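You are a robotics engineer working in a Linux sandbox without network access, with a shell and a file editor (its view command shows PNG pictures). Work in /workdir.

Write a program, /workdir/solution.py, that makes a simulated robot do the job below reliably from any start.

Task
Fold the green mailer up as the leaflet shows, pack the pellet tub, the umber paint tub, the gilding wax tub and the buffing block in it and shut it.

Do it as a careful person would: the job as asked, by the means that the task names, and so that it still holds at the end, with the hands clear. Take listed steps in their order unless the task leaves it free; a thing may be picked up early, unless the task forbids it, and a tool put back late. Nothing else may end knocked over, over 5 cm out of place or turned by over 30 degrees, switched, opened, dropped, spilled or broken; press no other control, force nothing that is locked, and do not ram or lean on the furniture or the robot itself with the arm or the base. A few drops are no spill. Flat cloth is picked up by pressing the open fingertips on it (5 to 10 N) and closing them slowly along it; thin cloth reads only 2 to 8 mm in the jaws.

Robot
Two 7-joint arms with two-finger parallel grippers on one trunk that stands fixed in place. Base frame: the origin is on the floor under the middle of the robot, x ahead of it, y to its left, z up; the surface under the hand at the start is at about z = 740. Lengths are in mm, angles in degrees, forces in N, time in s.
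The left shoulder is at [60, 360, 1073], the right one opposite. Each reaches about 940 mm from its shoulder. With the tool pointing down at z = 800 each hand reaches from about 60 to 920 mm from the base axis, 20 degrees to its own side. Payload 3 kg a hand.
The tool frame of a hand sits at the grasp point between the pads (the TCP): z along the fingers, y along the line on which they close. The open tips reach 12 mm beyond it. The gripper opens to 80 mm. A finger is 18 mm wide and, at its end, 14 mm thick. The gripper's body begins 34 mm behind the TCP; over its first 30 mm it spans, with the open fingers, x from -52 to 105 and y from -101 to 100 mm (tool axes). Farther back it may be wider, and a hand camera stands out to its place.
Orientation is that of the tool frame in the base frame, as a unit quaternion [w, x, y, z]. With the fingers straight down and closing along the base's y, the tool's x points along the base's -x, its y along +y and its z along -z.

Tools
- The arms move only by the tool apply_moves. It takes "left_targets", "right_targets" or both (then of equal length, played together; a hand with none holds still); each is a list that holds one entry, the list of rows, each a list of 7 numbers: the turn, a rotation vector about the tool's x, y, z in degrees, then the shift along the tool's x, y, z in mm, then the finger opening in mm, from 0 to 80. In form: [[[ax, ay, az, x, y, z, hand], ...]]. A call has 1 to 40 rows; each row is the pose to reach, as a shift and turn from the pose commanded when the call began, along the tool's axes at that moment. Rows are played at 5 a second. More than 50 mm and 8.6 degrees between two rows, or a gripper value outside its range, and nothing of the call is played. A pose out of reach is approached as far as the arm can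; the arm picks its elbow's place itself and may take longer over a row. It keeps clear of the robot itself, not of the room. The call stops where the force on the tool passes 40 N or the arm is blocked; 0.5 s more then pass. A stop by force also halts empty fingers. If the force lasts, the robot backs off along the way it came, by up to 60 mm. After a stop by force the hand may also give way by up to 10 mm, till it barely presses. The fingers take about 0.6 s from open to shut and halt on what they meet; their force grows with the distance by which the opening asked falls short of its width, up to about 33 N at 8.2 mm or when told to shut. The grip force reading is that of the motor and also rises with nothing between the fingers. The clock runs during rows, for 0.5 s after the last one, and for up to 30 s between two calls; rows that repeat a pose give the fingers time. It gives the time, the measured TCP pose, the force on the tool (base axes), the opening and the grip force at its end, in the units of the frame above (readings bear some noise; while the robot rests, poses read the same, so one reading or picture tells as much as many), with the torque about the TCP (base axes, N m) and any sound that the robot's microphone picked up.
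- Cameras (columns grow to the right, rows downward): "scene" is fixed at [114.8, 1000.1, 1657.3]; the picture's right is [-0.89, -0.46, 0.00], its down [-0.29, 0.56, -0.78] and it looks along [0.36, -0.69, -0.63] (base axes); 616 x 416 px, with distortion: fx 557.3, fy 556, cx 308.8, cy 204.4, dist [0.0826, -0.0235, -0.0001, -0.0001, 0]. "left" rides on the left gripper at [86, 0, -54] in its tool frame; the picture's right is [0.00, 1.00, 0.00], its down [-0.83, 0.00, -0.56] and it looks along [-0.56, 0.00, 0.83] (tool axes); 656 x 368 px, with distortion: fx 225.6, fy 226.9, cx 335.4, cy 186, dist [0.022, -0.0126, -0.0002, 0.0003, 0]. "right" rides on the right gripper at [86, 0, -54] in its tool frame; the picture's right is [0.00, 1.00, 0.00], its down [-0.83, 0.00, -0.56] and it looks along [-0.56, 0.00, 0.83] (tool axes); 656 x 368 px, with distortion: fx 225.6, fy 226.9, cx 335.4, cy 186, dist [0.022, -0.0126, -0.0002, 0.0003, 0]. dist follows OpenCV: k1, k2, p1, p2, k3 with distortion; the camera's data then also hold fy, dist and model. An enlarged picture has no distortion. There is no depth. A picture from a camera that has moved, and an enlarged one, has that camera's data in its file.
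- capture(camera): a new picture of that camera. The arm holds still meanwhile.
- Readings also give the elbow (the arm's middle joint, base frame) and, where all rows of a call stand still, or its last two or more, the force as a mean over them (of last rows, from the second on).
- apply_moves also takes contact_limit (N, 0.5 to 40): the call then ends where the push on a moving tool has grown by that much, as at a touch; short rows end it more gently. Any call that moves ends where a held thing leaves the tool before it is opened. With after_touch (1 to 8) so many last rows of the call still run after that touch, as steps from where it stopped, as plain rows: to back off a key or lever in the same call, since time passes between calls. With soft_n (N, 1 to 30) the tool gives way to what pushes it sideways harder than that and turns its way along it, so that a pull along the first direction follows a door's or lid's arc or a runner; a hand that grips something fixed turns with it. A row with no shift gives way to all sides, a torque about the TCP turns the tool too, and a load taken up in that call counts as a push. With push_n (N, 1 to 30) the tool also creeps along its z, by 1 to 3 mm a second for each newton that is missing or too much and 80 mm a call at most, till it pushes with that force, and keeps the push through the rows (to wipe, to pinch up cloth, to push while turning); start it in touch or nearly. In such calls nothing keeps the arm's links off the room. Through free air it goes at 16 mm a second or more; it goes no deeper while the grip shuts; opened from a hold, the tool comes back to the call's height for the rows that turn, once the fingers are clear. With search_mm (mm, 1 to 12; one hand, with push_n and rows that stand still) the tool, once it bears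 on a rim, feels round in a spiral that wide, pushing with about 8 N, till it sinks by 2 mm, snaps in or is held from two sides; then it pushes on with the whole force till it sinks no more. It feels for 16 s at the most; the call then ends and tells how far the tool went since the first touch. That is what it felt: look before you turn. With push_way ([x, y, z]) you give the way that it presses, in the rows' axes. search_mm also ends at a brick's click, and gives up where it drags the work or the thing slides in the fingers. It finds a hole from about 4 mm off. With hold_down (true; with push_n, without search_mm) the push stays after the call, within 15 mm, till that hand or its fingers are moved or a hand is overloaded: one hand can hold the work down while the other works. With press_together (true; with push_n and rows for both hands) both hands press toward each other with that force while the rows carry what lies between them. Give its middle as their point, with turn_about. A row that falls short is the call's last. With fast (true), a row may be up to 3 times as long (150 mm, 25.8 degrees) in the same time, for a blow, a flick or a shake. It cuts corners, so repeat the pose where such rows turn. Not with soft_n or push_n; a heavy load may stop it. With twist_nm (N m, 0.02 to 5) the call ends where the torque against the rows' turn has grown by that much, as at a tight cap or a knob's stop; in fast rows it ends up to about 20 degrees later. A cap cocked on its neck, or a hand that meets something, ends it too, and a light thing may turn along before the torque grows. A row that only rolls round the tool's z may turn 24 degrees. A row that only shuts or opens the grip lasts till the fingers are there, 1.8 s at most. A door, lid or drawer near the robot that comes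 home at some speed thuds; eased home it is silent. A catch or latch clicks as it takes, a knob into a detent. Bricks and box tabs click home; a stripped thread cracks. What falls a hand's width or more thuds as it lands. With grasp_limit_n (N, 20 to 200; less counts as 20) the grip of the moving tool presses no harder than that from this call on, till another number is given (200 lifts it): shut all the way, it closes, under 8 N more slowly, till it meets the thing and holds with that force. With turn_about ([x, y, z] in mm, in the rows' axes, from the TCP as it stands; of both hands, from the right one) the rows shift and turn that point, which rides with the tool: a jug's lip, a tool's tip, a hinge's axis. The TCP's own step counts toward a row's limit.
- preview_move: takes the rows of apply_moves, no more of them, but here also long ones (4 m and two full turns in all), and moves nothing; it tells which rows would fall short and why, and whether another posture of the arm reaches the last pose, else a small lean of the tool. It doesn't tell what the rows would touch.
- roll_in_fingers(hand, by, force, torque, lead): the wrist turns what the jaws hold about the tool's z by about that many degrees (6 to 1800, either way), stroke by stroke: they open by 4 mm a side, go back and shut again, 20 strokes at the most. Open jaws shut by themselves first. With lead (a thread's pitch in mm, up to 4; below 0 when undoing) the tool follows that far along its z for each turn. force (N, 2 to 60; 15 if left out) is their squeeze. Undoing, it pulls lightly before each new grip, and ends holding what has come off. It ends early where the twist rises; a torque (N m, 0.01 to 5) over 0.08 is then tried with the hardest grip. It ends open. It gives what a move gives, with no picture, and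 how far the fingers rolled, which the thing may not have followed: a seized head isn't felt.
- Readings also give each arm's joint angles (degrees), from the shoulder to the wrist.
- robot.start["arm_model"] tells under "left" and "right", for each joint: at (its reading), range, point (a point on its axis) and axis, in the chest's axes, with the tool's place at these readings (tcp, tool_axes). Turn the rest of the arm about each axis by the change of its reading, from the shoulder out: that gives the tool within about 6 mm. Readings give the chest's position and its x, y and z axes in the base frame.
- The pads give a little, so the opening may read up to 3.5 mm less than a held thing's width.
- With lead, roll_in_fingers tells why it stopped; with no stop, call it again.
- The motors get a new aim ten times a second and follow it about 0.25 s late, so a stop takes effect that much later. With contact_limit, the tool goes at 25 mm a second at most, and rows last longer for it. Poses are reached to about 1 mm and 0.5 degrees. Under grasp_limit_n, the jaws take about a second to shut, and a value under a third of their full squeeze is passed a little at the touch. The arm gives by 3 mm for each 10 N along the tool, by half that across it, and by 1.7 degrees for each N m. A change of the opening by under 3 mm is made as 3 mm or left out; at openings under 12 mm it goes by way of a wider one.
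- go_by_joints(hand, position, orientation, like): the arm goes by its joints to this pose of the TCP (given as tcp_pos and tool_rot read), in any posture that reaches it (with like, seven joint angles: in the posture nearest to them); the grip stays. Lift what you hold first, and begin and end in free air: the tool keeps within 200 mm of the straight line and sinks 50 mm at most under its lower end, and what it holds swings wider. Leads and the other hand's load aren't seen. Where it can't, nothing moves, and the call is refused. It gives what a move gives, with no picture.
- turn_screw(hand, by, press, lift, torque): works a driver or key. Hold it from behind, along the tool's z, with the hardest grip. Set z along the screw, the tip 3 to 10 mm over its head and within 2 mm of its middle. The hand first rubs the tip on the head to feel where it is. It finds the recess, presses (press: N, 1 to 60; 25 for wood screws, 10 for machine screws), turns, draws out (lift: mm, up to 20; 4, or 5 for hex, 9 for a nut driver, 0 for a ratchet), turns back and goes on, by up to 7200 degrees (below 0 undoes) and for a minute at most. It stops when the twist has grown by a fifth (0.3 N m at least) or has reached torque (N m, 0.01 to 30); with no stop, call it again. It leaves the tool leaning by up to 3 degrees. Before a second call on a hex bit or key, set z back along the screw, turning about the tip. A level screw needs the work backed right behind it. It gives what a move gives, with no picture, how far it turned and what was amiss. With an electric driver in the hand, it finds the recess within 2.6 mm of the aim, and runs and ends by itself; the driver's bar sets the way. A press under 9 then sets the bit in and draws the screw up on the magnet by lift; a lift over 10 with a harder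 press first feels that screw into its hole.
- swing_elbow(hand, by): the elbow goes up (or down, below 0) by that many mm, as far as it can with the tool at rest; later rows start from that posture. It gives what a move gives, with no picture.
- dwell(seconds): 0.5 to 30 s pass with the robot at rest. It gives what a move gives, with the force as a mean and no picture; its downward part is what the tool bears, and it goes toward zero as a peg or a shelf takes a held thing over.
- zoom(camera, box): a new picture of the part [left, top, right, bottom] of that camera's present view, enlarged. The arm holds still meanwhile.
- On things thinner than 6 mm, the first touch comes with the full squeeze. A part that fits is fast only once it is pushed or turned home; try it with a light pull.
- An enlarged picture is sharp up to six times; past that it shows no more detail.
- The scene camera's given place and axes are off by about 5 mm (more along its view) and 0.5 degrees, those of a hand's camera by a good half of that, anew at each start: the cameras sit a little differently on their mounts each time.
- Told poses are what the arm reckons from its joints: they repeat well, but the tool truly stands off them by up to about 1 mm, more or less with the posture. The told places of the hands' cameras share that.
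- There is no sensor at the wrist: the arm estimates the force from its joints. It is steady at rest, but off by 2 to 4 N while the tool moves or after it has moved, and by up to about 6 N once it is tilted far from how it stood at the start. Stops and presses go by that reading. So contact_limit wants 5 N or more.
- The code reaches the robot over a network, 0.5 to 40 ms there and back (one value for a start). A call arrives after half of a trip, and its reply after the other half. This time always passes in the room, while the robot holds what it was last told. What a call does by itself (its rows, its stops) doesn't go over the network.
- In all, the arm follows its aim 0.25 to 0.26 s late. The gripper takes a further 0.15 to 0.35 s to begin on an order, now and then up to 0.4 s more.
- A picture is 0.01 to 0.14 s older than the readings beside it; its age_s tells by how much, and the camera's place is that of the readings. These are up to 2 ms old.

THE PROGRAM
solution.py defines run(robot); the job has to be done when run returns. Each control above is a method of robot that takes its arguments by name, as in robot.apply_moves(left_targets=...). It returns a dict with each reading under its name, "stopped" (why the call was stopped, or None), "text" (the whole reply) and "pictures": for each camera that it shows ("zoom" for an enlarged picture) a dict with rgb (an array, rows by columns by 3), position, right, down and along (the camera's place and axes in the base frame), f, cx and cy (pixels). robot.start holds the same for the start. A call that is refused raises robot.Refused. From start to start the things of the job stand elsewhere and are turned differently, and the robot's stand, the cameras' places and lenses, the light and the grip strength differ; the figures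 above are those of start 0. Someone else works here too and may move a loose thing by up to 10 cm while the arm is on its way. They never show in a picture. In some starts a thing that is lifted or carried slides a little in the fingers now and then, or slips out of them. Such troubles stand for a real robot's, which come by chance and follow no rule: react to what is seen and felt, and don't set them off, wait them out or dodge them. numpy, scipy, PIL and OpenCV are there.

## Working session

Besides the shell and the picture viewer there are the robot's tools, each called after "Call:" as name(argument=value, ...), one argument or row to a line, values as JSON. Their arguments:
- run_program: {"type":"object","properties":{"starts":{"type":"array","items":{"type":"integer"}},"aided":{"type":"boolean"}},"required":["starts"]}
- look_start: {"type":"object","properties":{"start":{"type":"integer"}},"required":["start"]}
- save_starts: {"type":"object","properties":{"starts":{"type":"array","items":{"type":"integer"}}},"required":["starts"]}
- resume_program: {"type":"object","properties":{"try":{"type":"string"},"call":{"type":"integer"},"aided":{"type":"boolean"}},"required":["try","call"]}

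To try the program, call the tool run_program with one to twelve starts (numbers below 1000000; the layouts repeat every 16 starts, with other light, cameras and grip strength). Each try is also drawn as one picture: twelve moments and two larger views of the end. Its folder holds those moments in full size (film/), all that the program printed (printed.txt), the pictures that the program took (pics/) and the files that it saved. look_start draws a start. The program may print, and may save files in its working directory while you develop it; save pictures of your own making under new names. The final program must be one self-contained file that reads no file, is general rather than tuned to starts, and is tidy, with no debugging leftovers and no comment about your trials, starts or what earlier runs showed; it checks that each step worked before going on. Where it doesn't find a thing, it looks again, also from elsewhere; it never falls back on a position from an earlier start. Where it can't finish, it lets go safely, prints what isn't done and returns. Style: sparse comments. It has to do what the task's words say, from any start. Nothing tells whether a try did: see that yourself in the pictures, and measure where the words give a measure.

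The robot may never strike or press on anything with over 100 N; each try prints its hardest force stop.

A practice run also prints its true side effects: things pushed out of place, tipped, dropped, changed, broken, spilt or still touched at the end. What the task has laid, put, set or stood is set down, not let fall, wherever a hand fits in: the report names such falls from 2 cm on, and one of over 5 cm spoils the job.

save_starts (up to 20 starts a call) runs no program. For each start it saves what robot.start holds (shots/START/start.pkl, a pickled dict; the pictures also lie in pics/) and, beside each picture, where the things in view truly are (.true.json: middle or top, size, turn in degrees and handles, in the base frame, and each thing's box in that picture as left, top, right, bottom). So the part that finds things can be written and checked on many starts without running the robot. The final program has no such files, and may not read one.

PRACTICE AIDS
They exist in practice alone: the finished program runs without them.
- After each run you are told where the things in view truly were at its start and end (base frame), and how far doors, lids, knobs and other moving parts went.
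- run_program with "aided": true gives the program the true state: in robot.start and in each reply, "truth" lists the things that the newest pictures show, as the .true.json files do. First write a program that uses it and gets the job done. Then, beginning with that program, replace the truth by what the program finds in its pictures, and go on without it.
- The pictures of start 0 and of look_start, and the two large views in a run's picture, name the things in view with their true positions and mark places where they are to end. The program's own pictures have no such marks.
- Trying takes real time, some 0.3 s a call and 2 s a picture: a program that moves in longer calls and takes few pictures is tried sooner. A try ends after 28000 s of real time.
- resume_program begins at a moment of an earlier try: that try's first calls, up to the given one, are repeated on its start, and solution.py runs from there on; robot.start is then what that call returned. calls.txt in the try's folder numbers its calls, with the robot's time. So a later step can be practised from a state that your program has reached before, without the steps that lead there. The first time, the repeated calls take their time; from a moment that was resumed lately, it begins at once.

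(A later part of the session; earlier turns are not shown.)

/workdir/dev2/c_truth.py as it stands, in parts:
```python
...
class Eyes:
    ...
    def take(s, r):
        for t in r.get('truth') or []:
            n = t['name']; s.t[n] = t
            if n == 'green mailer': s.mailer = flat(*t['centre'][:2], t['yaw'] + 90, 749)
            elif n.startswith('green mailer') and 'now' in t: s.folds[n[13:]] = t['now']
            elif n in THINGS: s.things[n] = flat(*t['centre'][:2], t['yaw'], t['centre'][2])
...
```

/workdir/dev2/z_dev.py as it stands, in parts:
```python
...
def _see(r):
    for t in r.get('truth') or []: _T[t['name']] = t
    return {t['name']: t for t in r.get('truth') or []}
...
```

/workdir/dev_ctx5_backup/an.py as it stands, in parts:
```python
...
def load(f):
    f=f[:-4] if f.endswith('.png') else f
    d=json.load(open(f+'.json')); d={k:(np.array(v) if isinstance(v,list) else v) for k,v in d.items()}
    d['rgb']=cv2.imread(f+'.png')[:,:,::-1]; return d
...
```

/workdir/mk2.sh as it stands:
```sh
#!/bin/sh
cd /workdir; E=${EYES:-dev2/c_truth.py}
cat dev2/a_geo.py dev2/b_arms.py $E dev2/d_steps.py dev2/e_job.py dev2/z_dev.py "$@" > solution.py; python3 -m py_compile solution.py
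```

```bash
cd /workdir && python3 -c "
import pickle
D=pickle.load(open('runs/055_start9/data.pkl','rb'))
print(len(D))
for d in D: print(d['call'],d['cam'],d['tag'],d['step'])
for n,t in D[-1]['truth'].items(): print(n,{k:v for k,v in t.items() if k!='name'})
"
```

```text
24
2 left survey survey:254
3 right survey survey:254
5 left survey survey:254
6 right survey survey:254
8 left survey survey:254
9 right survey survey:254
11 left things find_things:260
13 right things find_things:260
15 left hover refine_thing:261
25 left things find_things:260
27 right hover refine_thing:261
37 right things find_things:260
39 left mailer find_mailer:259
40 right mailer find_mailer:259
49 left mailer find_mailer:259
50 right mailer find_mailer:259
59 left mailer find_mailer:259
60 right mailer find_mailer:259
81 left mailer find_mailer:259
82 right mailer find_mailer:259
103 left mailer find_mailer:259
104 right mailer find_mailer:259
125 left mailer find_mailer:259
126 right mailer find_mailer:259
green mailer {'centre': [501.0, 165.0, 751.0], 'size': [196.0, 118.0, 3.0], 'yaw': -86.0, 'tilt': 0, 'foot_top_z': [749.0, 752.0]}
pellet tub {'centre': [676.0, 466.0, 764.0], 'size': [53.0, 53.0, 30.0], 'yaw': -169.0, 'tilt': 0, 'foot_top_z': [749.0, 779.0]}
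green mailer inside {'top': [505.0, 165.0, 752.0], 'size': [152.0, 91.0], 'yaw': -86.0}
umber paint tub {'centre': [691.0, -82.0, 762.0], 'size': [37.0, 37.0, 26.0], 'yaw': 137.0, 'tilt': 0, 'foot_top_z': [749.0, 775.0]}
gilding wax tub {'centre': [557.0, -96.0, 760.0], 'size': [37.0, 37.0, 22.0], 'yaw': 167.0, 'tilt': 0, 'foot_top_z': [749.0, 771.0]}
buffing block {'centre': [697.0, -161.0, 760.0], 'size': [70.0, 36.0, 22.0], 'yaw': -86.0, 'tilt': 0, 'foot_top_z': [749.0, 771.0]}
green mailer left wall top {'centre': [491.0, 323.0, 751.0], 'moves': 'turns', 'axis': [1.0, 0.07, 0.0], 'pivot': [491.0, 320.0, 751.0], 'now': -0.0, 'shut_open': [90.0, 0.0]}
green mailer right wall top {'centre': [512.0, 5.0, 751.0], 'moves': 'turns', 'axis': [-1.0, -0.07, 0.0], 'pivot': [512.0, 9.0, 751.0], 'now': -0.1, 'shut_open': [90.0, 0.0]}
green mailer left inner wall {'centre': [488.0, 356.0, 751.0], 'handles': [[486.0, 377.0, 751.0]], 'moves': 'turns', 'axis': [1.0, 0.07, 0.0], 'pivot': [490.0, 327.0, 751.0], 'now': -0.0, 'shut_open': [90.0, 0.0]}
green mailer left outer wall {'centre': [493.0, 291.0, 751.0], 'moves': 'turns', 'axis': [1.0, 0.07, 0.0], 'pivot': [495.0, 262.0, 750.0], 'now': 0.3, 'shut_open': [90.0, 0.0]}
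green mailer right outer wall {'centre': [510.0, 38.0, 751.0], 'moves': 'turns', 'axis': [-1.0, -0.07, 0.0], 'pivot': [508.0, 67.0, 751.0], 'now': -0.1, 'shut_open': [90.0, 0.0]}
green mailer right inner wall {'centre': [514.0, -26.0, 751.0], 'handles': [[516.0, -47.0, 751.0]], 'moves': 'turns', 'axis': [-1.0, -0.07, 0.0], 'pivot': [512.0, 2.0, 750.0], 'now': 0.1, 'shut_open': [90.0, 0.0]}
green mailer right front ear {'centre': [442.0, 39.0, 777.0], 'handles': [[444.0, 19.0, 773.0]], 'moves': 'turns', 'axis': [-0.33, -0.02, 0.94], 'pivot': [439.0, 65.0, 779.0], 'now': 0.1, 'shut_open': [90.0, 0.0]}
green mailer left front ear {'centre': [425.0, 281.0, 777.0], 'handles': [[424.0, 302.0, 773.0]], 'moves': 'turns', 'axis': [0.33, 0.02, -0.94], 'pivot': [426.0, 255.0, 779.0], 'now': 0.0, 'shut_open': [90.0, 0.0]}
green mailer left back ear {'centre': [557.0, 290.0, 778.0], 'handles': [[555.0, 311.0, 774.0]], 'moves': 'turns', 'axis': [0.19, 0.01, 0.98], 'pivot': [559.0, 264.0, 780.0], 'now': -1.1, 'shut_open': [90.0, 0.0]}
green mailer right back ear {'centre': [574.0, 49.0, 778.0], 'handles': [[575.0, 28.0, 774.0]], 'moves': 'turns', 'axis': [-0.19, -0.01, -0.98], 'pivot': [572.0, 75.0, 780.0], 'now': -1.1, 'shut_open': [90.0, 0.0]}
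green mailer left lid wing {'centre': [573.0, 278.0, 865.0], 'handles': [[574.0, 298.0, 877.0]], 'moves': 'turns', 'axis': [0.16, 0.01, 0.99], 'pivot': [574.0, 257.0, 863.0], 'now': -1.5, 'shut_open': [90.0, 0.0]}
green mailer right lid wing {'centre': [587.0, 62.0, 865.0], 'handles': [[591.0, 43.0, 878.0]], 'moves': 'turns', 'axis': [-0.16, -0.01, -0.99], 'pivot': [586.0, 84.0, 863.0], 'now': 1.0, 'shut_open': [90.0, 0.0]}
green mailer back wall {'centre': [565.0, 169.0, 779.0], 'moves': 'turns', 'axis': [0.07, -1.0, 0.0], 'pivot': [560.0, 169.0, 751.0], 'now': 79.2, 'shut_open': [90.0, 0.0]}
packing board {'centre': [639.0, 166.0, 744.0], 'size': [700.0, 460.0, 9.0], 'yaw': -89.0, 'tilt': 0, 'foot_top_z': [740.0, 749.0]}
green mailer lid {'centre': [580.0, 170.0, 864.0], 'moves': 'turns', 'axis': [0.07, -1.0, 0.0], 'pivot': [571.0, 170.0, 808.0], 'now': 1.3, 'shut_open': [90.0, 0.0]}
green mailer tuck flap {'centre': [594.0, 171.0, 946.0], 'handles': [[596.0, 171.0, 963.0]], 'moves': 'turns', 'axis': [0.07, -1.0, 0.0], 'pivot': [589.0, 171.0, 921.0], 'now': 0.0, 'shut_open': [90.0, 0.0]}
green mailer front wall {'centre': [432.0, 160.0, 778.0], 'moves': 'turns', 'axis': [-0.07, 1.0, 0.0], 'pivot': [442.0, 161.0, 750.0], 'now': 70.6, 'shut_open': [90.0, 0.0]}
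```

```bash
cd /workdir && python3 - <<'E'
s=open('dev2/c_truth.py').read()
s=s.replace("        for t in r.get('truth') or []:\n            n = t['name']; s.t[n] = t","        _see(r)\n        for t in _T.values():\n            n = t['name']; s.t[n] = t")
open('dev2/c_truth.py','w').write(s)
E
./mk2.sh
```

```text
(no output)
```

Call:
run_program(
  starts=[9],
  aided=true,
)

```text
start 9: the program ran to its end; ended at 418 s after 186 calls; force stops 8, the hardest at 49 N; side effects: none; picture: runs/056_start9/film.png
truly, at the start (base frame, mm): green mailer middle [548.0, 164.0, 750.0], turned -89.0 degrees; pellet tub middle [699.0, 447.0, 764.0], turned -168.0 degrees; green mailer inside top [552.0, 164.0, 752.0], turned -89.0 degrees; umber paint tub middle [690.0, -82.0, 762.0], turned 137.0 degrees; gilding wax tub middle [480.0, -99.0, 760.0], turned 167.0 degrees; buffing block middle [696.0, -161.0, 760.0], turned -86.0 degrees; green mailer left outer wall middle [545.0, 291.0, 750.0], turned to 0.0 degrees (shut 90.0, open 0.0); green mailer left front ear middle [458.0, 283.0, 750.0], turned to -0.0 degrees (shut 90.0, open 0.0); green mailer left wall top middle [544.0, 324.0, 750.0], turned to -0.0 degrees (shut 90.0, open 0.0); green mailer left inner wall middle [543.0, 355.0, 750.0], turned to -0.0 degrees (shut 90.0, open 0.0); green mailer front wall middle [460.0, 162.0, 750.0], turned to 0.0 degrees (shut 90.0, open 0.0); green mailer left back ear middle [632.0, 287.0, 750.0], turned to 0.0 degrees (shut 90.0, open 0.0); green mailer right inner wall middle [552.0, -28.0, 750.0], turned to -0.0 degrees (shut 90.0, open 0.0); green mailer back wall middle [636.0, 166.0, 750.0], turned to -0.0 degrees (shut 90.0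, open 0.0); packing board middle [639.0, 166.0, 744.0], turned -89.0 degrees; green mailer right wall top middle [551.0, 4.0, 750.0], turned to -0.0 degrees (shut 90.0, open 0.0)
truly, at the end (base frame, mm): green mailer middle [498.0, 160.0, 750.0], turned -91.0 degrees; pellet tub middle [675.0, 466.0, 764.0], turned -169.0 degrees; green mailer inside top [502.0, 160.0, 752.0], turned -91.0 degrees; umber paint tub middle [691.0, -82.0, 762.0], turned 137.0 degrees; gilding wax tub middle [557.0, -96.0, 760.0], turned 167.0 degrees; buffing block middle [696.0, -161.0, 760.0], turned -86.0 degrees; green mailer right lid wing middle [578.0, 50.0, 865.0], turned to 0.8 degrees (shut 90.0, open 0.0); green mailer left lid wing middle [582.0, 267.0, 865.0], turned to 0.3 degrees (shut 90.0, open 0.0); green mailer tuck flap middle [597.0, 158.0, 945.0], turned to 0.0 degrees (shut 90.0, open 0.0); green mailer right inner wall middle [496.0, 45.0, 812.0], turned to 66.4 degrees (shut 90.0, open 0.0); green mailer right wall top middle [495.0, 20.0, 795.0], turned to 40.2 degrees (shut 90.0, open 0.0); green mailer right front ear middle [455.0, 62.0, 784.0], turned to 80.0 degrees (shut 90.0, open 0.0); green mailer left front ear middle [459.0, 261.0, 784.0], turned to 77.9 degrees (shut 90.0, open 0.0); green mailer lid middle [580.0, 159.0, 864.0], turned to -0.3 degrees (shut 90.0, open 0.0); green mailer right outer wall middle [496.0, 41.0, 771.0], turned to 44.6 degrees (shut 90.0, open 0.0); green mailer right back ear middle [536.0, 59.0, 783.0], turned to 78.0 degrees (shut 90.0, open 0.0)
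truly, parts that move: green mailer left outer wall turns from 90 (shut) to 0 (open) degrees: 0 at the start, 0 to 1.5 on the way, 0 at the end; green mailer left front ear turns from 90 (shut) to 0 (open) degrees: -0 at the start, -0 to 138.9 on the way, 77.9 at the end; green mailer left wall top turns from 90 (shut) to 0 (open) degrees: -0 at the start, -0 to -0 on the way, -0 at the end; green mailer left inner wall turns from 90 (shut) to 0 (open) degrees: -0 at the start, -0 to -0 on the way, -0 at the end; green mailer front wall turns from 90 (shut) to 0 (open) degrees: 0 at the start, 0 to 128.6 on the way, 92.3 at the end; green mailer left back ear turns from 90 (shut) to 0 (open) degrees: 0 at the start, -1.2 to 136 on the way, 75.5 at the end; green mailer right inner wall turns from 90 (shut) to 0 (open) degrees: -0 at the start, -0 to 112.1 on the way, 66.4 at the end; green mailer back wall turns from 90 (shut) to 0 (open) degrees: -0 at the start, -0.4 to 92.3 on the way, 92.3 at the end
height -0.0
locking the right wall: stopped in row 7 (right hand): the force on the tool passed its limit at 46 N (the readings are from after the stop); the commanded pose is now the measured one
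locking the right wall: stopped in row 7 (right hand): the force on the tool passed its limit at 44 N (the readings are from after the stop); the commanded pose is now the measured one
Not done: locking the right wall at call 186
```

```bash
cd /workdir && cat runs/056_start9/log.txt | cut -c1-260 | sed -n '70,200p'
```

```text
90 fold_ears:392 M[1,-1,2] y0 LBE=133
91 fold_ears:393 M[1,-1,2] y0 LBE=77 l[45,201,105]F[0,1,0]w80
92 let_go:334 M[1,-1,1] y0 FW=76 r[-59,-60,34]F[1,0,0]w44
93 let_go:335 M[1,-1,1] y0 r[-66,-59,104]F[0,-1,0]w44
94 look:675 M[1,-1,1] y0 l[-59,180,330]F[-1,-1,1]w80 r[-59,-179,330]F[-1,-1,0]w80
97 pinch_front_wall:326 M[0,2,1] y0 BW=73 FW=90 l[-59,60,34]F[0,0,1]w3
98 fold_ears:390 M[0,2,2] y0 r[-77,-181,31]F[-1,0,1]w80
99 fold_ears:391 M[0,2,1] y0 RFE=139 r[-22,-118,31]F[-1,-1,2]w80
100 fold_ears:392 M[0,2,1] y0
101 fold_ears:393 M[0,2,2] y0 RFE=80 r[-28,-203,101]F[-1,-1,-1]w80
102 fold_ears:390 M[1,2,1] y0 RBE=5 r[120,-165,34]F[2,0,-1]w80
103 fold_ears:391 M[1,2,2] y0 RBE=139 r[28,-118,35]F[-2,-1,2]w80
104 fold_ears:392 M[1,2,2] y0 RBE=135
105 fold_ears:393 M[0,2,2] y0 RBE=78 r[47,-201,104]F[-1,0,1]w80
106 let_go:334 M[0,2,1] y0 FW=76 l[-60,60,34]F[2,-1,0]w44
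107 let_go:335 M[0,2,1] y0 l[-67,61,104]F[1,-1,0]w44
108 look:675 M[0,2,1] y0 l[-61,181,330]F[0,0,0]w80 r[-60,-180,330]F[1,-2,-1]w80
111 pinch_front_wall:326 M[-1,1,2] y0 FW=90 l[-59,60,34]F[-1,0,1]w3
112 raise_side_wall:405 M[0,1,2] y0 r[-4,-188,18]F[1,0,0]w0
113 raise_side_wall:406 M[-1,1,2] y0 r[-5,-189,6]F[-3,0,13]w0
114 raise_side_wall:407 M[-2,-24,68] y0 t42 RFE=86 ROW=41 l[-60,0,131]F[0,3,2]w3 r[-4,-189,6]F[-3,-1,14]w0
115 raise_side_wall:408 M[-1,-24,68] y0 t42 r[-4,-189,6]F[-2,-1,13]w0
116 raise_side_wall:409 M[0,-12,50] y0 t29 RFE=84 ROW=29 l[-60,25,107]F[0,-2,2]w3 r[-4,-189,6]F[-1,-1,13]w0
117 raise_side_wall:410 M[0,-11,49] y0 t29 r[-5,-245,54]F[1,1,1]w0
118 raise_side_wall:411 M[0,0,2] y0 ROW=18 l[-59,60,34]F[-1,1,4]w3
119 raise_side_wall:415 M[0,1,2] y0 RFE=80 r[-5,-175,41]F[1,0,0]w80
120 raise_side_wall:416 M[0,1,2] y0 RBE=88 RFE=89 RIW=6 ROW=87 RWT=6 r[-5,-57,115]F[1,-1,-1]w80
121 raise_side_wall:417 M[0,1,1] y0
122 raise_side_wall:418 M[0,1,2] y0 RIW=1 RWT=1 r[-5,-191,185]F[1,1,0]w80
123 let_go:334 M[0,1,1] y0 FW=76 l[-59,61,34]F[1,0,1]w44
124 let_go:335 M[0,1,1] y0 l[-66,61,104]F[0,0,0]w44
125 look:675 M[0,1,1] y0 RBE=78 RFE=80 ROW=46 l[-61,181,330]F[1,0,0]w80 r[-59,-180,330]F[-1,-2,0]w80
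128 hold_ears:432 M[0,0,1] y0 l[-1,90,76]F[0,2,1]w76
129 hold_ears:437 M[0,0,1] y0 BW=90 FW=92 l[-1,91,61]F[1,2,18]w39
130 roll_side_wall:459 M[0,0,1] y0 ROW=42 l[-1,91,61]F[1,0,18]w39 r[-4,-215,38]F[0,-1,-2]w50
131 roll_side_wall:460 M[0,0,2] y0 RFE=89 RIW=3 ROW=85 RWT=4 l[-1,91,61]F[1,0,17]w39 r[-5,-143,94]F[-2,0,0]w50
132 roll_side_wall:461 M[0,0,1] y0 RBE=90 RIW=21 ROW=90 RWT=71 l[-1,90,61]F[2,0,17]w39 r[-5,-79,63]F[0,-1,4]w50
133 roll_side_wall:462 M[0,0,1] y0 RIW=72 RWT=72 l[-2,90,61]F[0,1,17]w40 r[-5,-86,21]F[-1,0,3]w50
134 roll_side_wall:463 M[0,0,1] y0 RIW=92 l[-2,90,61]F[-1,1,17]w39 r[-5,-90,19]F[0,1,0]w21
135 click_side_wall:471 M[1,0,1] y0 RIW=111 RWT=69 l[-1,90,61]F[1,0,16]w39 r[-2,-95,19]F[-7,-4,18]w9
136 click_side_wall:473 M[1,0,1] y0 l[-1,90,61]F[1,0,16]w39 r[-1,-95,19]F[-2,0,1]w9
137 click_side_wall:473 M[1,0,2] y0 l[-1,90,61]F[0,0,16]w39 r[-1,-95,19]F[1,2,1]w9
138 click_side_wall:473 M[1,0,1] y0 RIW=106 RWT=66 l[-1,90,61]F[0,0,16]w39 r[-2,-95,19]F[1,3,1]w20
139 click_side_wall:473 M[1,0,1] y0 l[-1,90,61]F[0,0,16]w39 r[-2,-95,19]F[1,3,1]w20
140 click_side_wall:474 M[1,0,2] y0 RIW=103 RWT=68 l[-1,90,61]F[1,0,16]w39 r[-2,-95,21]F[2,4,0]w21
141 click_side_wall:471 M[1,0,1] y0 RIW=112 l[-1,90,61]F[1,0,15]w39 r[-2,-95,20]F[-6,-5,21]w9
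142 click_side_wall:473 M[1,0,1] y0 l[-1,90,61]F[1,0,16]w39 r[-2,-95,20]F[-3,-2,0]w9
143 click_side_wall:473 M[1,0,2] y0 l[-1,90,61]F[1,0,16]w39 r[-2,-95,20]F[-1,0,0]w9
144 click_side_wall:473 M[1,0,1] y0 RIW=107 RWT=65 l[-1,90,61]F[1,0,16]w39 r[-2,-95,20]F[0,1,1]w20
145 click_side_wall:473 M[1,0,1] y0 l[-1,90,61]F[1,0,16]w39 r[-2,-95,20]F[0,1,1]w20
146 click_side_wall:474 M[1,0,2] y0 RIW=103 RWT=69 l[-1,90,61]F[0,0,16]w39 r[-2,-95,21]F[1,0,-2]w20
147 click_side_wall:471 M[1,0,1] y0 RIW=111 l[-1,90,61]F[2,0,14]w39 r[-2,-95,20]F[-5,-6,20]w9
148 click_side_wall:473 M[1,0,1] y0 l[-1,90,61]F[1,0,15]w39 r[-2,-95,20]F[-2,-3,1]w9
149 click_side_wall:473 M[1,0,2] y0 l[-1,90,61]F[1,0,16]w39 r[-2,-95,20]F[1,-1,0]w9
150 click_side_wall:473 M[1,0,1] y0 RIW=106 RWT=66 l[-1,90,61]F[1,0,15]w39 r[-2,-95,20]F[1,1,1]w20
151 click_side_wall:473 M[1,0,1] y0 l[-1,90,61]F[1,0,15]w39 r[-2,-95,20]F[1,1,1]w20
152 click_side_wall:474 M[1,0,2] y0 RIW=103 RWT=69 l[-1,90,61]F[1,0,16]w39 r[-2,-94,22]F[-1,1,-1]w20
153 click_side_wall:477 M[1,-1,2] y0 RIW=66 ROW=51 RWT=40 l[-1,90,61]F[1,0,15]w39 r[-2,-95,95]F[0,1,0]w30
154 lock_side:802 M[1,-1,2] y0 l[-1,89,61]F[2,-1,14]w39 r[-40,-220,200]F[-2,-1,-2]w30
155 leave_level:443 M[1,0,1] y-1 LFE=77 RBE=78 RFE=80 l[-50,241,219]F[0,0,-2]w40
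156 look:675 M[1,0,1] y-1 l[-60,181,330]F[1,0,0]w80 r[-60,-180,329]F[-1,2,0]w80
159 hold_ears:432 M[0,0,1] y0 BW=79 FW=76 LBE=74 l[-1,90,76]F[2,1,3]w76
160 hold_ears:437 M[0,-1,1] y0 BW=90 FW=92 L=-0 l[0,91,61]F[2,3,18]w39
161 roll_side_wall:459 M[0,-1,1] y0 ROW=46 l[0,91,61]F[1,2,19]w39 r[-4,-211,47]F[1,1,0]w50
162 roll_side_wall:460 M[0,-1,1] y0 RFE=88 l[0,91,61]F[2,2,19]w39 r[-5,-143,94]F[1,1,0]w50
163 roll_side_wall:461 M[0,-1,1] y0 RBE=87 RIW=73 ROW=48 RWT=44 l[0,91,61]F[1,2,19]w39 r[-4,-79,62]F[0,-1,1]w50
164 roll_side_wall:462 M[1,-1,1] y0 RWT=50 l[0,91,62]F[1,0,10]w40 r[-4,-79,59]F[-3,1,5]w50  >> stopped in row 6 (right hand): the force on the tool passed its limit at 49 N
165 roll_side_wall:462 M[1,-1,1] y0 ROW=46 l[1,90,62]F[3,-1,7]w40 r[-4,-79,59]F[-1,-2,5]w50  >> stopped in row 7 (right hand): the force on the tool passed its limit at 46 N
166 back_out:222 M[1,0,1] y0 RIW=71 RWT=51 l[1,91,63]F[2,-1,5]w40 r[-3,-79,59]F[-1,-1,7]w50  >> stopped in row 4 (right hand): the force on the tool passed its limit at 46 N
167 back_out:222 M[2,0,1] y0 ROW=44 l[1,91,63]F[3,-1,6]w40 r[-2,-80,58]F[1,-2,5]w50  >> stopped in row 11 (right hand): the force on the tool passed its limit at 49 N
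168 back_out:226 M[2,0,1] y0 l[1,91,63]F[2,-1,6]w40 r[-2,-80,58]F[0,-2,5]w50
169 back_out:227 M[3,-3,1] y-1 RBE=78 RFE=80 RIW=66 RWT=40 l[1,90,181]F[2,-1,0]w40 r[-2,-80,177]F[1,-1,0]w50
170 look:675 M[3,-3,1] y-1 l[-60,179,329]F[1,0,1]w80 r[-61,-181,329]F[2,0,0]w80
173 hold_ears:432 M[0,0,1] y0 BW=79 FW=76 l[0,90,75]F[2,0,2]w76
174 hold_ears:437 M[0,0,1] y0 BW=92 FW=92 l[-1,90,61]F[1,1,21]w40
175 roll_side_wall:459 M[0,0,1] y0 l[-1,90,61]F[-1,0,21]w40 r[-5,-216,38]F[0,0,1]w50
176 roll_side_wall:460 M[0,0,1] y0 RFE=88 l[0,90,61]F[-1,0,20]w40 r[-5,-143,93]F[0,0,0]w50
177 roll_side_wall:461 M[0,0,1] y0 RBE=88 RIW=74 ROW=46 RWT=45 l[0,90,61]F[-1,-1,20]w40 r[-6,-79,61]F[1,-1,1]w50
178 roll_side_wall:462 M[0,0,1] y0 RIW=72 RWT=51 l[0,90,62]F[0,-2,12]w40 r[-5,-79,58]F[1,0,4]w50  >> stopped in row 6 (right hand): the force on the tool passed its limit at 47 N
179 roll_side_wall:462 M[1,0,1] y0 l[0,90,62]F[1,-3,7]w40 r[-4,-78,58]F[-1,1,7]w50  >> stopped in row 7 (right hand): the force on the tool passed its limit at 44 N
180 back_out:222 M[1,0,1] y0 l[0,90,62]F[2,-2,6]w40 r[-4,-78,59]F[0,-1,4]w50  >> stopped in row 4 (right hand): the force on the tool passed its limit at 47 N
181 back_out:222 M[1,0,1] y0 ROW=45 l[1,90,62]F[2,-1,8]w40 r[-3,-78,58]F[0,-1,6]w50  >> stopped in row 7 (right hand): the force on the tool passed its limit at 41 N
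182 back_out:226 M[1,0,1] y0 l[1,90,62]F[0,-1,7]w40 r[-3,-78,58]F[0,-2,7]w50
183 back_out:227 M[2,-3,1] y-1 RBE=78 RFE=80 RIW=66 RWT=40 l[1,90,180]F[2,-1,1]w40 r[-3,-79,177]F[1,-1,1]w50
184 look:675 M[2,-3,1] y-1 l[-59,179,329]F[2,-1,-1]w80 r[-61,-182,329]F[1,-1,0]w80
```

View /workdir/runs/056_start9/film.png

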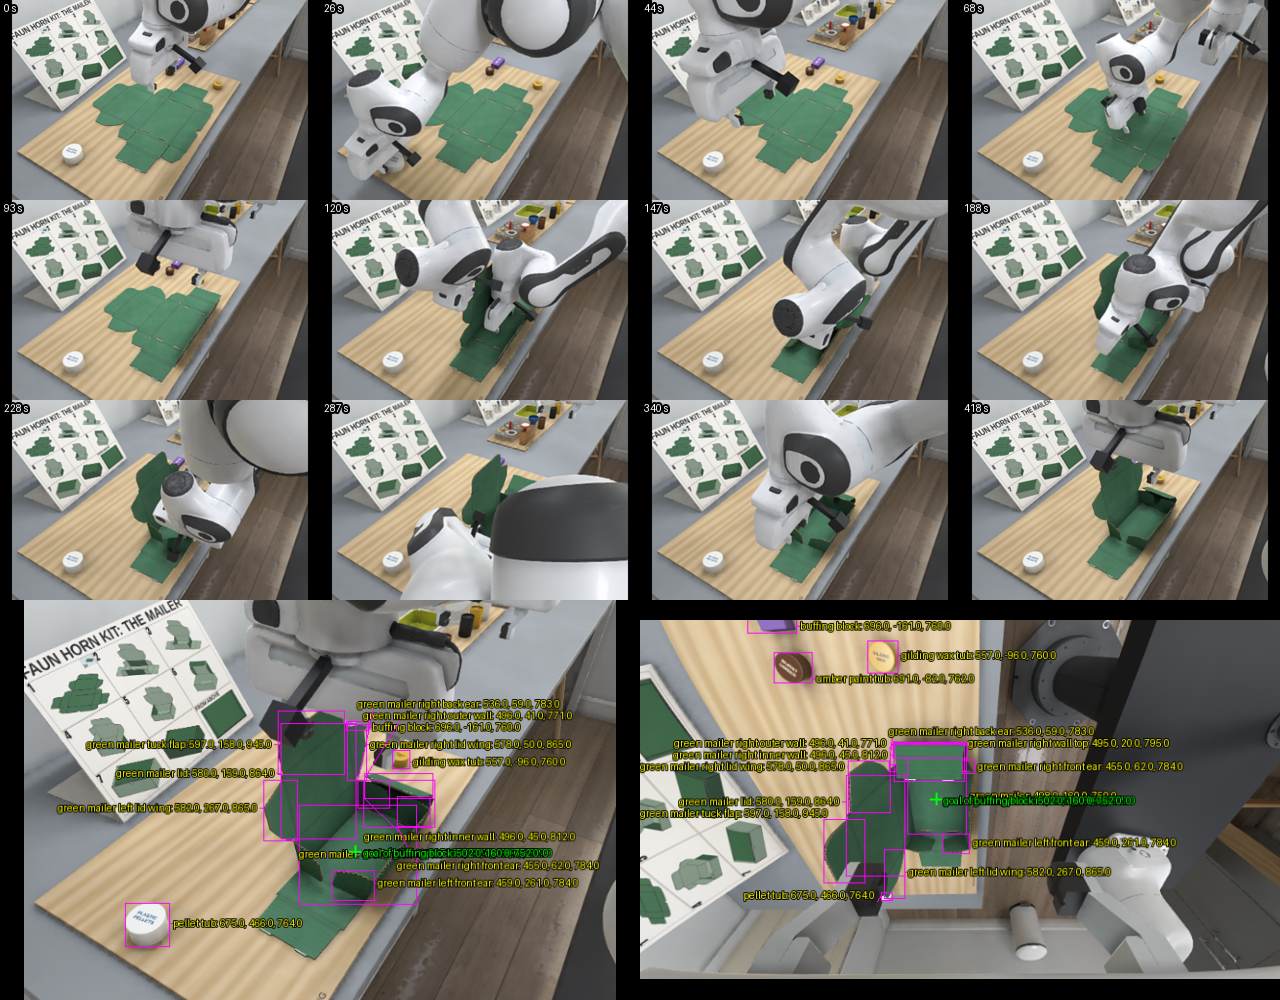

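```bash
cd /workdir && ls runs dev; for r in 037 038 041; do echo == $r; cat runs/${r}_*/printed.txt | cut -c1-220 | tail -42; done
```

```text
dev:
an.py
dry.py
e1.py
e2.py
e3.py
e4.py
e5.py
e6.py
e7.py
e8.py
e9.py
ikc.py
ikp.py
lay.py
lib0.py
s1.py
s2.py
s3.py

runs:
002_start9
003_start9
004_start9
005_start9
006_start9
007_start9
008_start9
009_start9
010_start9
011_start9
012_start9
013_start9
014_start9
015_start9
016_start9
017_start9
018_start9
019_start9
020_start9
021_start9
022_start9
023_start9
024_start9
025_start9
026_start9
027_start9
028_start9
029_start9
030_start9
031_start9
032_start9
033_start9
034_start9
035_start9
036_start9
037_start9
038_start9
039_start9
040_start9
041_start9
042_start9
043_start9
044_start9
045_start9
046_start9
047_start9
048_start9
049_start9
050_start9
051_start9
052_start9
053_start9
054_start9
055_start9
056_start9
== 037
# 7 M[-1  1  1]y0t0 LBE=76 LFE=78 LLW=1 RBE=90 RFE=90 RIW=110 ROW=90 RWT=69 l[-3 92 62]F[ 2  0 14] r[ -5 -94  24]F[-2 -5  7] 123/178
9.9 12.1
# 0 M[-1  1  1]y0t0 LBE=77 LFE=79 LLW=1 RBE=90 RFE=90 RIW=108 ROW=90 RWT=72 l[-3 92 62]F[ 2  0 14] r[ -5 -94  24]F[-1 -5  6] 123/177
9.2 29.0
# dn M[-1  1  1]y0t0 LBE=77 LFE=79 LLW=1 RBE=90 RFE=90 RIW=108 ROW=90 RWT=72 l[-3 92 62]F[ 2  0 14] r[ -5 -94  24]F[-2 -7 11] 123/178
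9.2 29.1
# open M[-1  1  1]y0t0 FW=91 LBE=76 LFE=79 LLW=1 RBE=90 RFE=90 RIW=102 ROW=90 RWT=77 l[-3 92 62]F[ 2  0 14] r[ -6 -92  22]F[ 0 -1  0] 121/175
# up M[-1  1  2]y0t0 LBE=76 LFE=78 LLW=1 RBE=90 RFE=90 RIW=102 ROW=90 RWT=77 l[-3 92 62]F[ 2 -1 14] r[ -6 -91  81]F[0 0 0] 112/191
== 038
# top M[0 0 1]y0t0 LBE=76 LFE=78 LLW=1 RBE=90 RFE=90 RIW=102 ROW=90 RWT=78 l[-2 91 62]F[ 2  0 14] r[  -5 -102   75]F[1 0 2] 121/198
  >> heard: click, click
# 61 M[0 0 1]y0t0 LBE=76 LFE=78 LLW=1 RBE=90 RFE=90 RIW=98 ROW=90 RWT=82 l[-2 91 62]F[ 2  0 14] r[  -5 -101   62]F[-1  0  1] 122/194
# 58 M[0 0 1]y0t0 LBE=76 LFE=78 LLW=1 RBE=90 RFE=90 RIW=98 ROW=90 RWT=82 l[-2 91 62]F[ 2  0 14] r[  -5 -101   61]F[-4 -1  6] 123/194
# 55 M[0 0 1]y0t0 LBE=76 LFE=78 LLW=1 RBE=90 RFE=90 RIW=98 ROW=90 RWT=82 l[-2 91 62]F[ 2  0 14] r[  -3 -101   60]F[-2  0 10] 123/195
# up M[0 0 1]y0t0 LBE=76 LFE=78 LLW=1 RBE=90 RFE=90 RIW=98 ROW=90 RWT=82 l[-2 91 62]F[ 2  0 14] r[  -5 -102   80]F[ 0  0 -1] 123/201
# free M[0 0 2]y0t0 BW=88 FW=91 LBE=76 LFE=78 LLW=1 RWT=82 l[-2 91 84]F[ 0  0 -1] r[ -9 -11 130]F[ 1 -1  1] 34/134
== 041
# sq M[2 0 1]y-1t0 BW=87 FW=89 LBE=90 LFE=90 LIW=108 LLW=1 LOW=90 LWT=72 RBE=90 RIW=98 ROW=90 RWT=82 l[-3 96 21]F[-2  2  4] 37/97
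9.2 28.6 71.6 108.5
# (15, 0) M[2 0 1]y-1t0 BW=87 FW=89 LBE=90 LFE=90 LIW=108 LLW=1 LOW=90 LWT=72 RBE=90 RIW=98 ROW=90 RWT=82 l[-3 96 21]F[-4  1 16] 37/97
9.2 29.6 72.2 107.9
# (11, 0) M[2 0 1]y-1t0 BW=87 FW=89 LBE=90 LFE=90 LIW=106 LLW=1 LOW=90 LWT=74 RBE=90 RIW=98 ROW=90 RWT=82 l[-3 96 20]F[-8  1 26] 37/96
9.2 28.4 73.7 106.5
SHORT left 9.4 0.4
# (11, 5) M[1 0 2]y0t0 BW=87 FW=89 LBE=90 LFE=90 LIW=106 LLW=1 LOW=90 LWT=74 RBE=90 RIW=98 ROW=90 RWT=82 l[-3 96 20]F[ 1  0 -2] 37/98
9.4 15.1 74.2 106.0
SHORT left 9.5 0.4
# (11, 9) M[1 0 2]y0t0 BW=87 FW=89 LBE=90 LFE=90 LIW=106 LLW=1 LOW=90 LWT=74 RBE=90 RIW=98 ROW=90 RWT=82 l[-4 96 20]F[0 0 0] 37/97
9.2 29.0 74.1 106.1
SHORT left 9.5 0.4
# (11, 20) M[1 0 1]y0t0 BW=87 FW=89 LBE=90 LFE=90 LIW=104 LLW=1 LOW=90 LWT=76 RBE=90 RIW=98 ROW=90 RWT=82 l[-4 96 20]F[0 0 0] 36/96
20.4 0.0 75.5 103.6
# rel M[1 0 2]y0t0 FW=90 LBE=90 LFE=90 LIW=103 LLW=1 LOW=90 LWT=76 RBE=90 RIW=98 ROW=90 RWT=82 l[-3 95 89]F[ 1 -1 -1] 36/85
20.4 0.1 75.8 103.3
# end M[0 0 1]y0t0 FW=90 LFE=90 LIW=103 LLW=1 LOW=90 LWT=76 RIW=98 ROW=90 RWT=82 l[-71   0 189]F[ 1  2 -1] r[ -59 -250  168]F[1 0 1] 38/112
```

```bash
cd /workdir && for r in 036 037 039 040 042; do echo == $r; cat runs/${r}_*/printed.txt | cut -c1-200 | tail -32; done; cat dev/e5.py dev/e6.py | head -120
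```

```text
== 036
# in M[0 0 1]y0t0 BW=87 FW=91 LBE=78 LFE=81 LLW=1 RFE=87 RIW=1 ROW=41 RWT=1 l[-2 90 62]F[ 1  0 16] r[  -5 -218   27]F[ 2  0 -1] 297/338
# 88 M[0 0 2]y0t0 FW=91 LBE=78 LFE=81 LLW=1 RBE=89 RFE=89 RIW=3 ROW=84 RWT=4 l[-2 90 62]F[ 1  0 16] r[  -5 -143   94]F[-1  0  0] 180/267
# 45 M[0 0 2]y0t0 FW=91 LBE=78 LFE=81 LLW=1 RBE=90 RFE=90 RIW=13 ROW=90 RWT=33 l[-2 91 62]F[ 1  0 16] r[  -5 -108   87]F[ 0 -2  1] 136/222
# 90 M[0 0 1]y0t0 FW=91 LBE=78 LFE=81 LLW=1 RBE=90 RFE=90 RIW=10 ROW=90 RWT=79 l[-2 90 62]F[ 0  0 16] r[ -5 -79  63]F[-1  0  2] 99/172
# d40 M[0 0 1]y0t0 LBE=78 LFE=81 LLW=1 RBE=90 RFE=90 RIW=19 ROW=90 RWT=99 l[-2 90 62]F[ 1  1 16] r[ -4 -81  41]F[-1 -1  2] 105/168
# d21 M[0 0 1]y0t0 LBE=78 LFE=81 LLW=1 RBE=90 RFE=90 RIW=44 ROW=90 RWT=99 l[-2 90 62]F[ 1  0 16] r[ -5 -87  22]F[-2  1  4] 116/171
# 36 M[0 0 1]y0t0 BW=87 FW=91 LBE=78 LFE=81 LLW=1 RBE=90 RFE=90 RIW=49 ROW=90 RWT=99 l[-2 90 62]F[ 1  0 16] r[ -5 -85  22]F[-1  3  1] 113/168
36.5 1.0
# 26 M[0 0 1]y0t0 FW=91 LBE=78 LFE=81 LLW=1 RBE=90 RFE=90 RIW=59 ROW=90 RWT=99 l[-2 90 62]F[ 1  0 16] r[ -5 -88  22]F[0 2 0] 116/171
26.9 1.2
# 18 M[ 0 -1  2]y0t0 FW=91 LBE=77 LFE=80 LLW=1 RBE=89 RFE=90 RIW=71 ROW=89 RWT=92 l[-2 90 62]F[ 1  0 16] r[ -4 -91  23]F[-2  4  0] 118/174
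21.2 11.9
# 12 M[ 1 -2  1]y0t0 FW=91 LBE=77 LFE=79 LLW=1 RBE=90 RFE=90 RIW=87 ROW=89 RWT=80 l[-2 90 62]F[ 1 -1 15] r[ -4 -93  23]F[-1  2  4] 122/178
17.4 15.6
# rel M[ 1 -3  4]y0t1 LBE=76 LFE=79 LLW=1 LOW=2 RBE=85 RFE=88 RIW=44 ROW=51 RWT=56 l[-2 90 62]F[ 0 -1 15] r[ -5 -95  90]F[0 0 0] 114/196
== 037
# 7 M[-1  1  1]y0t0 LBE=76 LFE=78 LLW=1 RBE=90 RFE=90 RIW=110 ROW=90 RWT=69 l[-3 92 62]F[ 2  0 14] r[ -5 -94  24]F[-2 -5  7] 123/178
9.9 12.1
# 0 M[-1  1  1]y0t0 LBE=77 LFE=79 LLW=1 RBE=90 RFE=90 RIW=108 ROW=90 RWT=72 l[-3 92 62]F[ 2  0 14] r[ -5 -94  24]F[-1 -5  6] 123/177
9.2 29.0
# dn M[-1  1  1]y0t0 LBE=77 LFE=79 LLW=1 RBE=90 RFE=90 RIW=108 ROW=90 RWT=72 l[-3 92 62]F[ 2  0 14] r[ -5 -94  24]F[-2 -7 11] 123/178
9.2 29.1
# open M[-1  1  1]y0t0 FW=91 LBE=76 LFE=79 LLW=1 RBE=90 RFE=90 RIW=102 ROW=90 RWT=77 l[-3 92 62]F[ 2  0 14] r[ -6 -92  22]F[ 0 -1  0] 121/175
# up M[-1  1  2]y0t0 LBE=76 LFE=78 LLW=1 RBE=90 RFE=90 RIW=102 ROW=90 RWT=77 l[-3 92 62]F[ 2 -1 14] r[ -6 -91  81]F[0 0 0] 112/191
== 039
# pinch M[-1  0  2]y0t0 BW=88 FW=90 LLW=1 RBE=90 RFE=90 RIW=98 ROW=90 RWT=82 l[-30 200 169]F[ 0  0 -1] r[-59 -60  34]F[-2 -1 -1] 149/182
# press M[ 0 -1  2]y0t0 FW=90 LFE=78 RBE=90 RFE=90 RIW=98 ROW=90 RWT=82 l[ -5 189   5]F[-4  0 18] r[-59 -60  34]F[ 1  0 -1] 148/206
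# 15 M[-1  2 27]y0t13 FW=90 LBE=76 LFE=78 LIW=1 LOW=10 LWT=2 RFE=90 RIW=98 ROW=90 RWT=82 l[ -5 189   5]F[-3  1 16] r[-59 -48  73]F[-1 -5  0] 122/153
# 32 M[ 0 14 55]y0t30 FW=88 LBE=77 LFE=80 LOW=26 LWT=4 RFE=90 RIW=98 ROW=90 RWT=82 l[ -4 190   6]F[-1  1 16] r[-60 -21 114]F[ -6 -10   4] 89/88
# 42 M[ 0 24 67]y0t40 FW=90 LBE=81 LFE=85 LOW=38 LWT=2 RFE=90 RIW=98 ROW=90 RWT=82 l[ -4 190   6]F[-1  2 16] r[-59  -1 130]F[-1 -4  3] 70/53
# off M[ 0 11 49]y0t28 FW=90 LLW=1 LOW=27 LWT=1 RBE=90 RFE=90 RIW=98 ROW=90 RWT=82 l[ -6 244  44]F[ 0  0 -1] r[-59 -25 106]F[ 0 -1  1] 131/155
# down M[ 0 -1  3]y0t1 BW=88 FW=90 LOW=18 LWT=1 RBE=90 RFE=90 RIW=98 ROW=90 RWT=82 l[ -6 245  44]F[ 0  0 -1] r[-59 -61  35]F[-2  0  7] 204/259
# hook M[1 0 2]y0t0 FW=90 LBE=78 LFE=82 LOW=18 LWT=1 RFE=90 RIW=98 ROW=90 RWT=82 l[ -5 174  41]F[2 0 1] r[-59 -60  34]F[0 2 4] 179/236
# 40 M[ 1 -1  2]y0t0 FW=89 LFE=84 LIW=6 LLW=1 LOW=33 LWT=7 RFE=90 RIW=98 ROW=90 RWT=82 l[ -5 147  86]F[ 1  0 -1] r[-59 -60  34]F[-2  2  5] 144/188
# 65 M[ 1 -1  2]y0t0 FW=89 LFE=87 LIW=6 LLW=1 LOW=59 LWT=7 RFE=90 RIW=98 ROW=90 RWT=82 l[ -5 106 110]F[ 1  3 -2] r[-59 -60  34]F[-1  3  4] 88/131
# 90 M[ 1 -1  2]y0t0 FW=89 LIW=6 LLW=1 LWT=7 RBE=90 RFE=90 RIW=98 ROW=90 RWT=82 l[ -5  57 115]F[2 2 1] r[-59 -60  34]F[-1  3  5] 23/69
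# rel M[1 0 2]y0t0 FW=90 LIW=1 LLW=1 LOW=46 LWT=1 RBE=90 RFE=90 RIW=98 ROW=90 RWT=82 l[ -6 191 115]F[ 2 -2  0] r[-59 -60  34]F[-1  2  5] 191/228
# in M[1 0 2]y0t0 FW=90 LFE=86 LIW=1 LOW=46 LWT=1 RBE=90 RFE=90 RIW=98 ROW=90 RWT=82 l[ -6 217  26]F[1 1 1] r[-59 -60  34]F[0 3 4] 204/266
# 88 M[1 0 2]y0t0 FW=90 LFE=89 LIW=3 LLW=1 LOW=85 LWT=4 RFE=90 RIW=98 ROW=90 RWT=82 l[ -6 143  93]F[ 0  2 -1] r[-59 -60  34]F[0 2 4] 100/147
# 45 M[ 1 -1  2]y0t0 FW=90 LFE=90 LIW=13 LLW=1 LOW=90 LWT=33 RFE=90 RIW=98 ROW=90 RWT=82 l[ -5 108  86]F[1 6 2] r[-59 -60  34]F[ 0 -1  4] 58/105
# 90 M[ 1 -2  1]y0t0 FW=90 LBE=90 LFE=90 LIW=10 LOW=90 LWT=80 RFE=90 RIW=98 ROW=90 RWT=82 l[-6 78 62]F[0 3 3] r[-59 -60  34]F[-1 -1  5] 24/77
# d21 M[ 1 -1  1]y0t0 FW=90 LBE=90 LFE=90 LIW=43 LOW=90 LWT=99 RFE=90 RIW=98 ROW=90 RWT=82 l[-5 86 21]F[-1 -1  4] r[-59 -60  34]F[0 1 3] 31/91
# sq M[0 0 1]y0t0 FW=90 LBE=90 LFE=90 LIW=109 LOW=90 LWT=71 RFE=90 RIW=98 ROW=90 RWT=82 l[-5 95 22]F[0 1 6] r[-59 -60  34]F[-1  0  2] 38/99
9.2 29.6
# rel M[0 0 2]y0t0 FW=90 LBE=90 LFE=90 LIW=109 LOW=90 LWT=70 RFE=90 RIW=98 ROW=90 RWT=82 l[-5 94 72]F[ 0 -1 -2] r[-59 -60  34]F[0 0 4] 36/88
# click M[0 0 1]y0t0 FW=90 LBE=90 LFE=90 LIW=109 LOW=90 LWT=70 RFE=90 RIW=98 ROW=90 RWT=82 l[ -5 101  61]F[-3  2 14] r[-59 -60  34]F[-1  1  5] 45/97
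['stopped', 'text', 'time_s', 'chest position', 'chest axes', 'truth', 'pictures']
# end M[ 0 -1  1]y0t0 FW=90 LFE=90 LIW=109 LLW=1 LWT=70 RFE=90 RWT=82 l[-70   0 191]F[ 3  0 -2] r[ -61 -252  166]F[-1  0  3] 42/115
== 040
# sq M[0 1 1]y0t0 FW=90 LBE=90 LFE=90 LIW=95 LOW=90 LWT=75 RFE=90 RIW=98 ROW=90 RWT=82 l[-6 93 22]F[-1 -4  4] r[-59 -58  34]F[1 3 2] 35/96
15.8 18.9
# 18 M[0 1 1]y0t0 FW=90 LBE=90 LFE=90 LIW=109 LOW=90 LWT=69 RFE=90 RIW=98 ROW=90 RWT=82 l[-5 96 20]F[0 2 7] r[-59 -58  34]F[0 2 2] 37/97
10.3 5.2
# 15 M[0 1 1]y0t0 FW=90 LBE=90 LFE=90 LIW=110 LOW=90 LWT=69 RFE=90 RIW=98 ROW=90 RWT=82 l[-5 96 17]F[0 3 7] r[-59 -58  34]F[0 1 2] 38/97
10.3 4.2
# 12 M[0 1 1]y0t0 FW=90 LBE=90 LFE=90 LIW=109 LOW=90 LWT=69 RFE=90 RIW=98 ROW=90 RWT=82 l[-5 96 17]F[-2  3 13] r[-59 -58  34]F[1 2 2] 37/96
10.3 4.5
# 10 M[0 1 1]y0t0 FW=90 LBE=90 LFE=90 LIW=109 LOW=90 LWT=69 RFE=90 RIW=98 ROW=90 RWT=82 l[-5 96 17]F[-3  3 18] r[-59 -58  34]F[1 2 1] 38/97
10.3 4.7
# rel M[0 0 1]y0t0 FW=90 LFE=90 LIW=109 LLW=1 LOW=90 LWT=70 RFE=90 RIW=98 ROW=90 RWT=82 l[-6 95 89]F[ 0  0 -1] r[-59 -59  34]F[1 1 2] 35/84
# end M[0 0 1]y0t0 FW=90 LFE=90 LIW=109 LLW=1 LWT=70 RFE=90 RWT=82 l[-71   0 189]F[ 2  0 -2] r[ -59 -250  168]F[1 0 1] 38/113
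== 042
  >> heard: click, click
# click M[1 0 1]y0t0 BW=89 FW=90 LBE=90 LFE=90 LIW=97 LLW=1 LOW=90 LWT=83 RBE=90 RIW=98 ROW=90 RWT=82 l[-2 94 15]F[-5 -1 13] r[-59 -59  34]F[1 1 4] 38/95
# tuck M[4 1 1]y0t0 BW=89 LFE=90 LIW=97 LLW=1 LOW=90 LWT=83 RBE=90 RIW=98 RWT=82 l[-60 199 150]F[ 1  0 -1] r[ 65 -51 198]F[-1  0  1] 147/198
# 45 M[ 4 -1  2]y1t0 BW=90 LBE=90 LFE=90 LIW=97 LLW=51 LOW=90 LWT=83 RBE=90 RWT=82 l[ 60 165 130]F[1 1 2] r[ 64 -51 198]F[-1 -2  0] 112/162
# 90 M[ 4 -1  2]y1t0 BW=90 LBE=90 LFE=90 LIW=97 LLW=91 LOW=90 LWT=83 RBE=90 RWT=82 l[ 24 146 131]F[2 3 3] r[ 65 -51 198]F[-1 -2 -1] 88/139
# 125 M[ 3 -1  2]y0t1 BW=90 FW=90 LBE=90 LFE=90 LIW=97 LLW=125 LOW=90 LWT=83 RWT=82 l[ 23 122 130]F[-1  3  2] r[ 64 -51 198]F[ 0 -2  1] 70/118
# 145 M[ 3 -1  2]y0t1 BW=90 FW=90 LBE=90 LFE=90 LIW=97 LLW=144 LOW=90 LWT=83 RWT=82 l[ 30 109 130]F[-3  3  2] r[ 65 -51 198]F[ 0 -2  2] 57/103
# 160 M[ 4 -1  2]y0t1 BW=90 FW=90 LBE=90 LFE=90 LIW=97 LLW=158 LOW=90 LWT=83 RWT=82 l[ 38 102 130]F[-3  3  1] r[ 65 -51 198]F[ 0 -2  2] 48/94
# rel M[5 0 2]y0t0 BW=90 LBE=90 LFE=90 LIW=97 LLW=92 LOW=90 LWT=83 RBE=90 RWT=82 l[ 13 204 150]F[ 0 -1  2] r[ 65 -50 198]F[1 1 2] 143/204

def run(robot):
    b=Bot(robot); set_frame(b,494,158,1)
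    sg=1; h='left'
    C=lambda z,w: (put(b,sg,(-2,95,z)),w)
    b.go(left=[C(22,20),C(17,20),C(14,20),C(11,20),C(11,20)],quiet=True); st(b,'click')
    b.go(left=[C(90,20),put(b,1,(-60,200,150))],quiet=True)
    unpinch(b,'right',b.pose('right'))
    b.go(right=put(b,-1,(-60,60,260),-90,20),quiet=True); b.shot('left'); b.shot('scene')
    G=grab_tuck(b,'right',-50)
    wing(b,1)

def run(robot):
    b=Bot(robot); b.M=pose([480,100,930],np.eye(3)); out=[]
    cases=[((0,0,0),(90,0,0),(0,0,0)),((0,0,0),(90,0,0),(-59,0,100)),((0,0,0),(90,20,0),(-59,0,0)),((0,0,25),(90,-10,0),(-59,0,100)),
           ((-90,0,0),(90,0,0),(0,0,0)),((-90,25,0),(90,25,0),(0,0,0)),((0,0,0),(0,0,0),(0,0,0)),((0,0,25),(0,0,-25),(0,0,0)),
           ((-90,0,0),(0,0,0),(59,0,0)),((-90,20,0),(0,0,0),(59,0,0)),((-90,-10,0),(0,0,-20),(59,0,-100)),((0,0,0),(0,0,0),(-90,0,0))]
    for L,R,o in cases:
        o=np.array(o,float)
        b.go(right=b.at(o+[0,-260,0],b.M[:3,:3].T@b.pose('right')[:3,:3]),quiet=True)
        b.go(left=(b.at([0,120,0],tool(*L)),40),right=(b.at(o+[0,-260,0],tool(*R)),0),quiet=True)
        rows=b.rows('right',[(b.at(o+[0,y,0],tool(*R)),0) for y in range(-240,121,20)])
        b.last=r=robot.apply_moves(right_targets=[rows]); b.cmd['right']=b.pose('right')
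        kl,kr=b.k['left'],b.k['right']; ql,qr=b.q('left'),b.q('right')
        d=np.linalg.norm(kl.balls(ql)[:,None]-kr.balls(qr)[None],axis=2)-kl.r[:,None]-kr.r[None]
        P=sorted((int(d[np.ix_(kl.link==a,kr.link==c)].min()),f'{a+1}{c+1}') for a in range(2,7) for c in range(2,7))[:4]
        print(L,R,o,'dy',round(120-b.tip('right')[1]),P,'meet' in r['text'])
        out.append((ql,qr))
    pickle.dump(out,open('meet.pkl','wb'))
```

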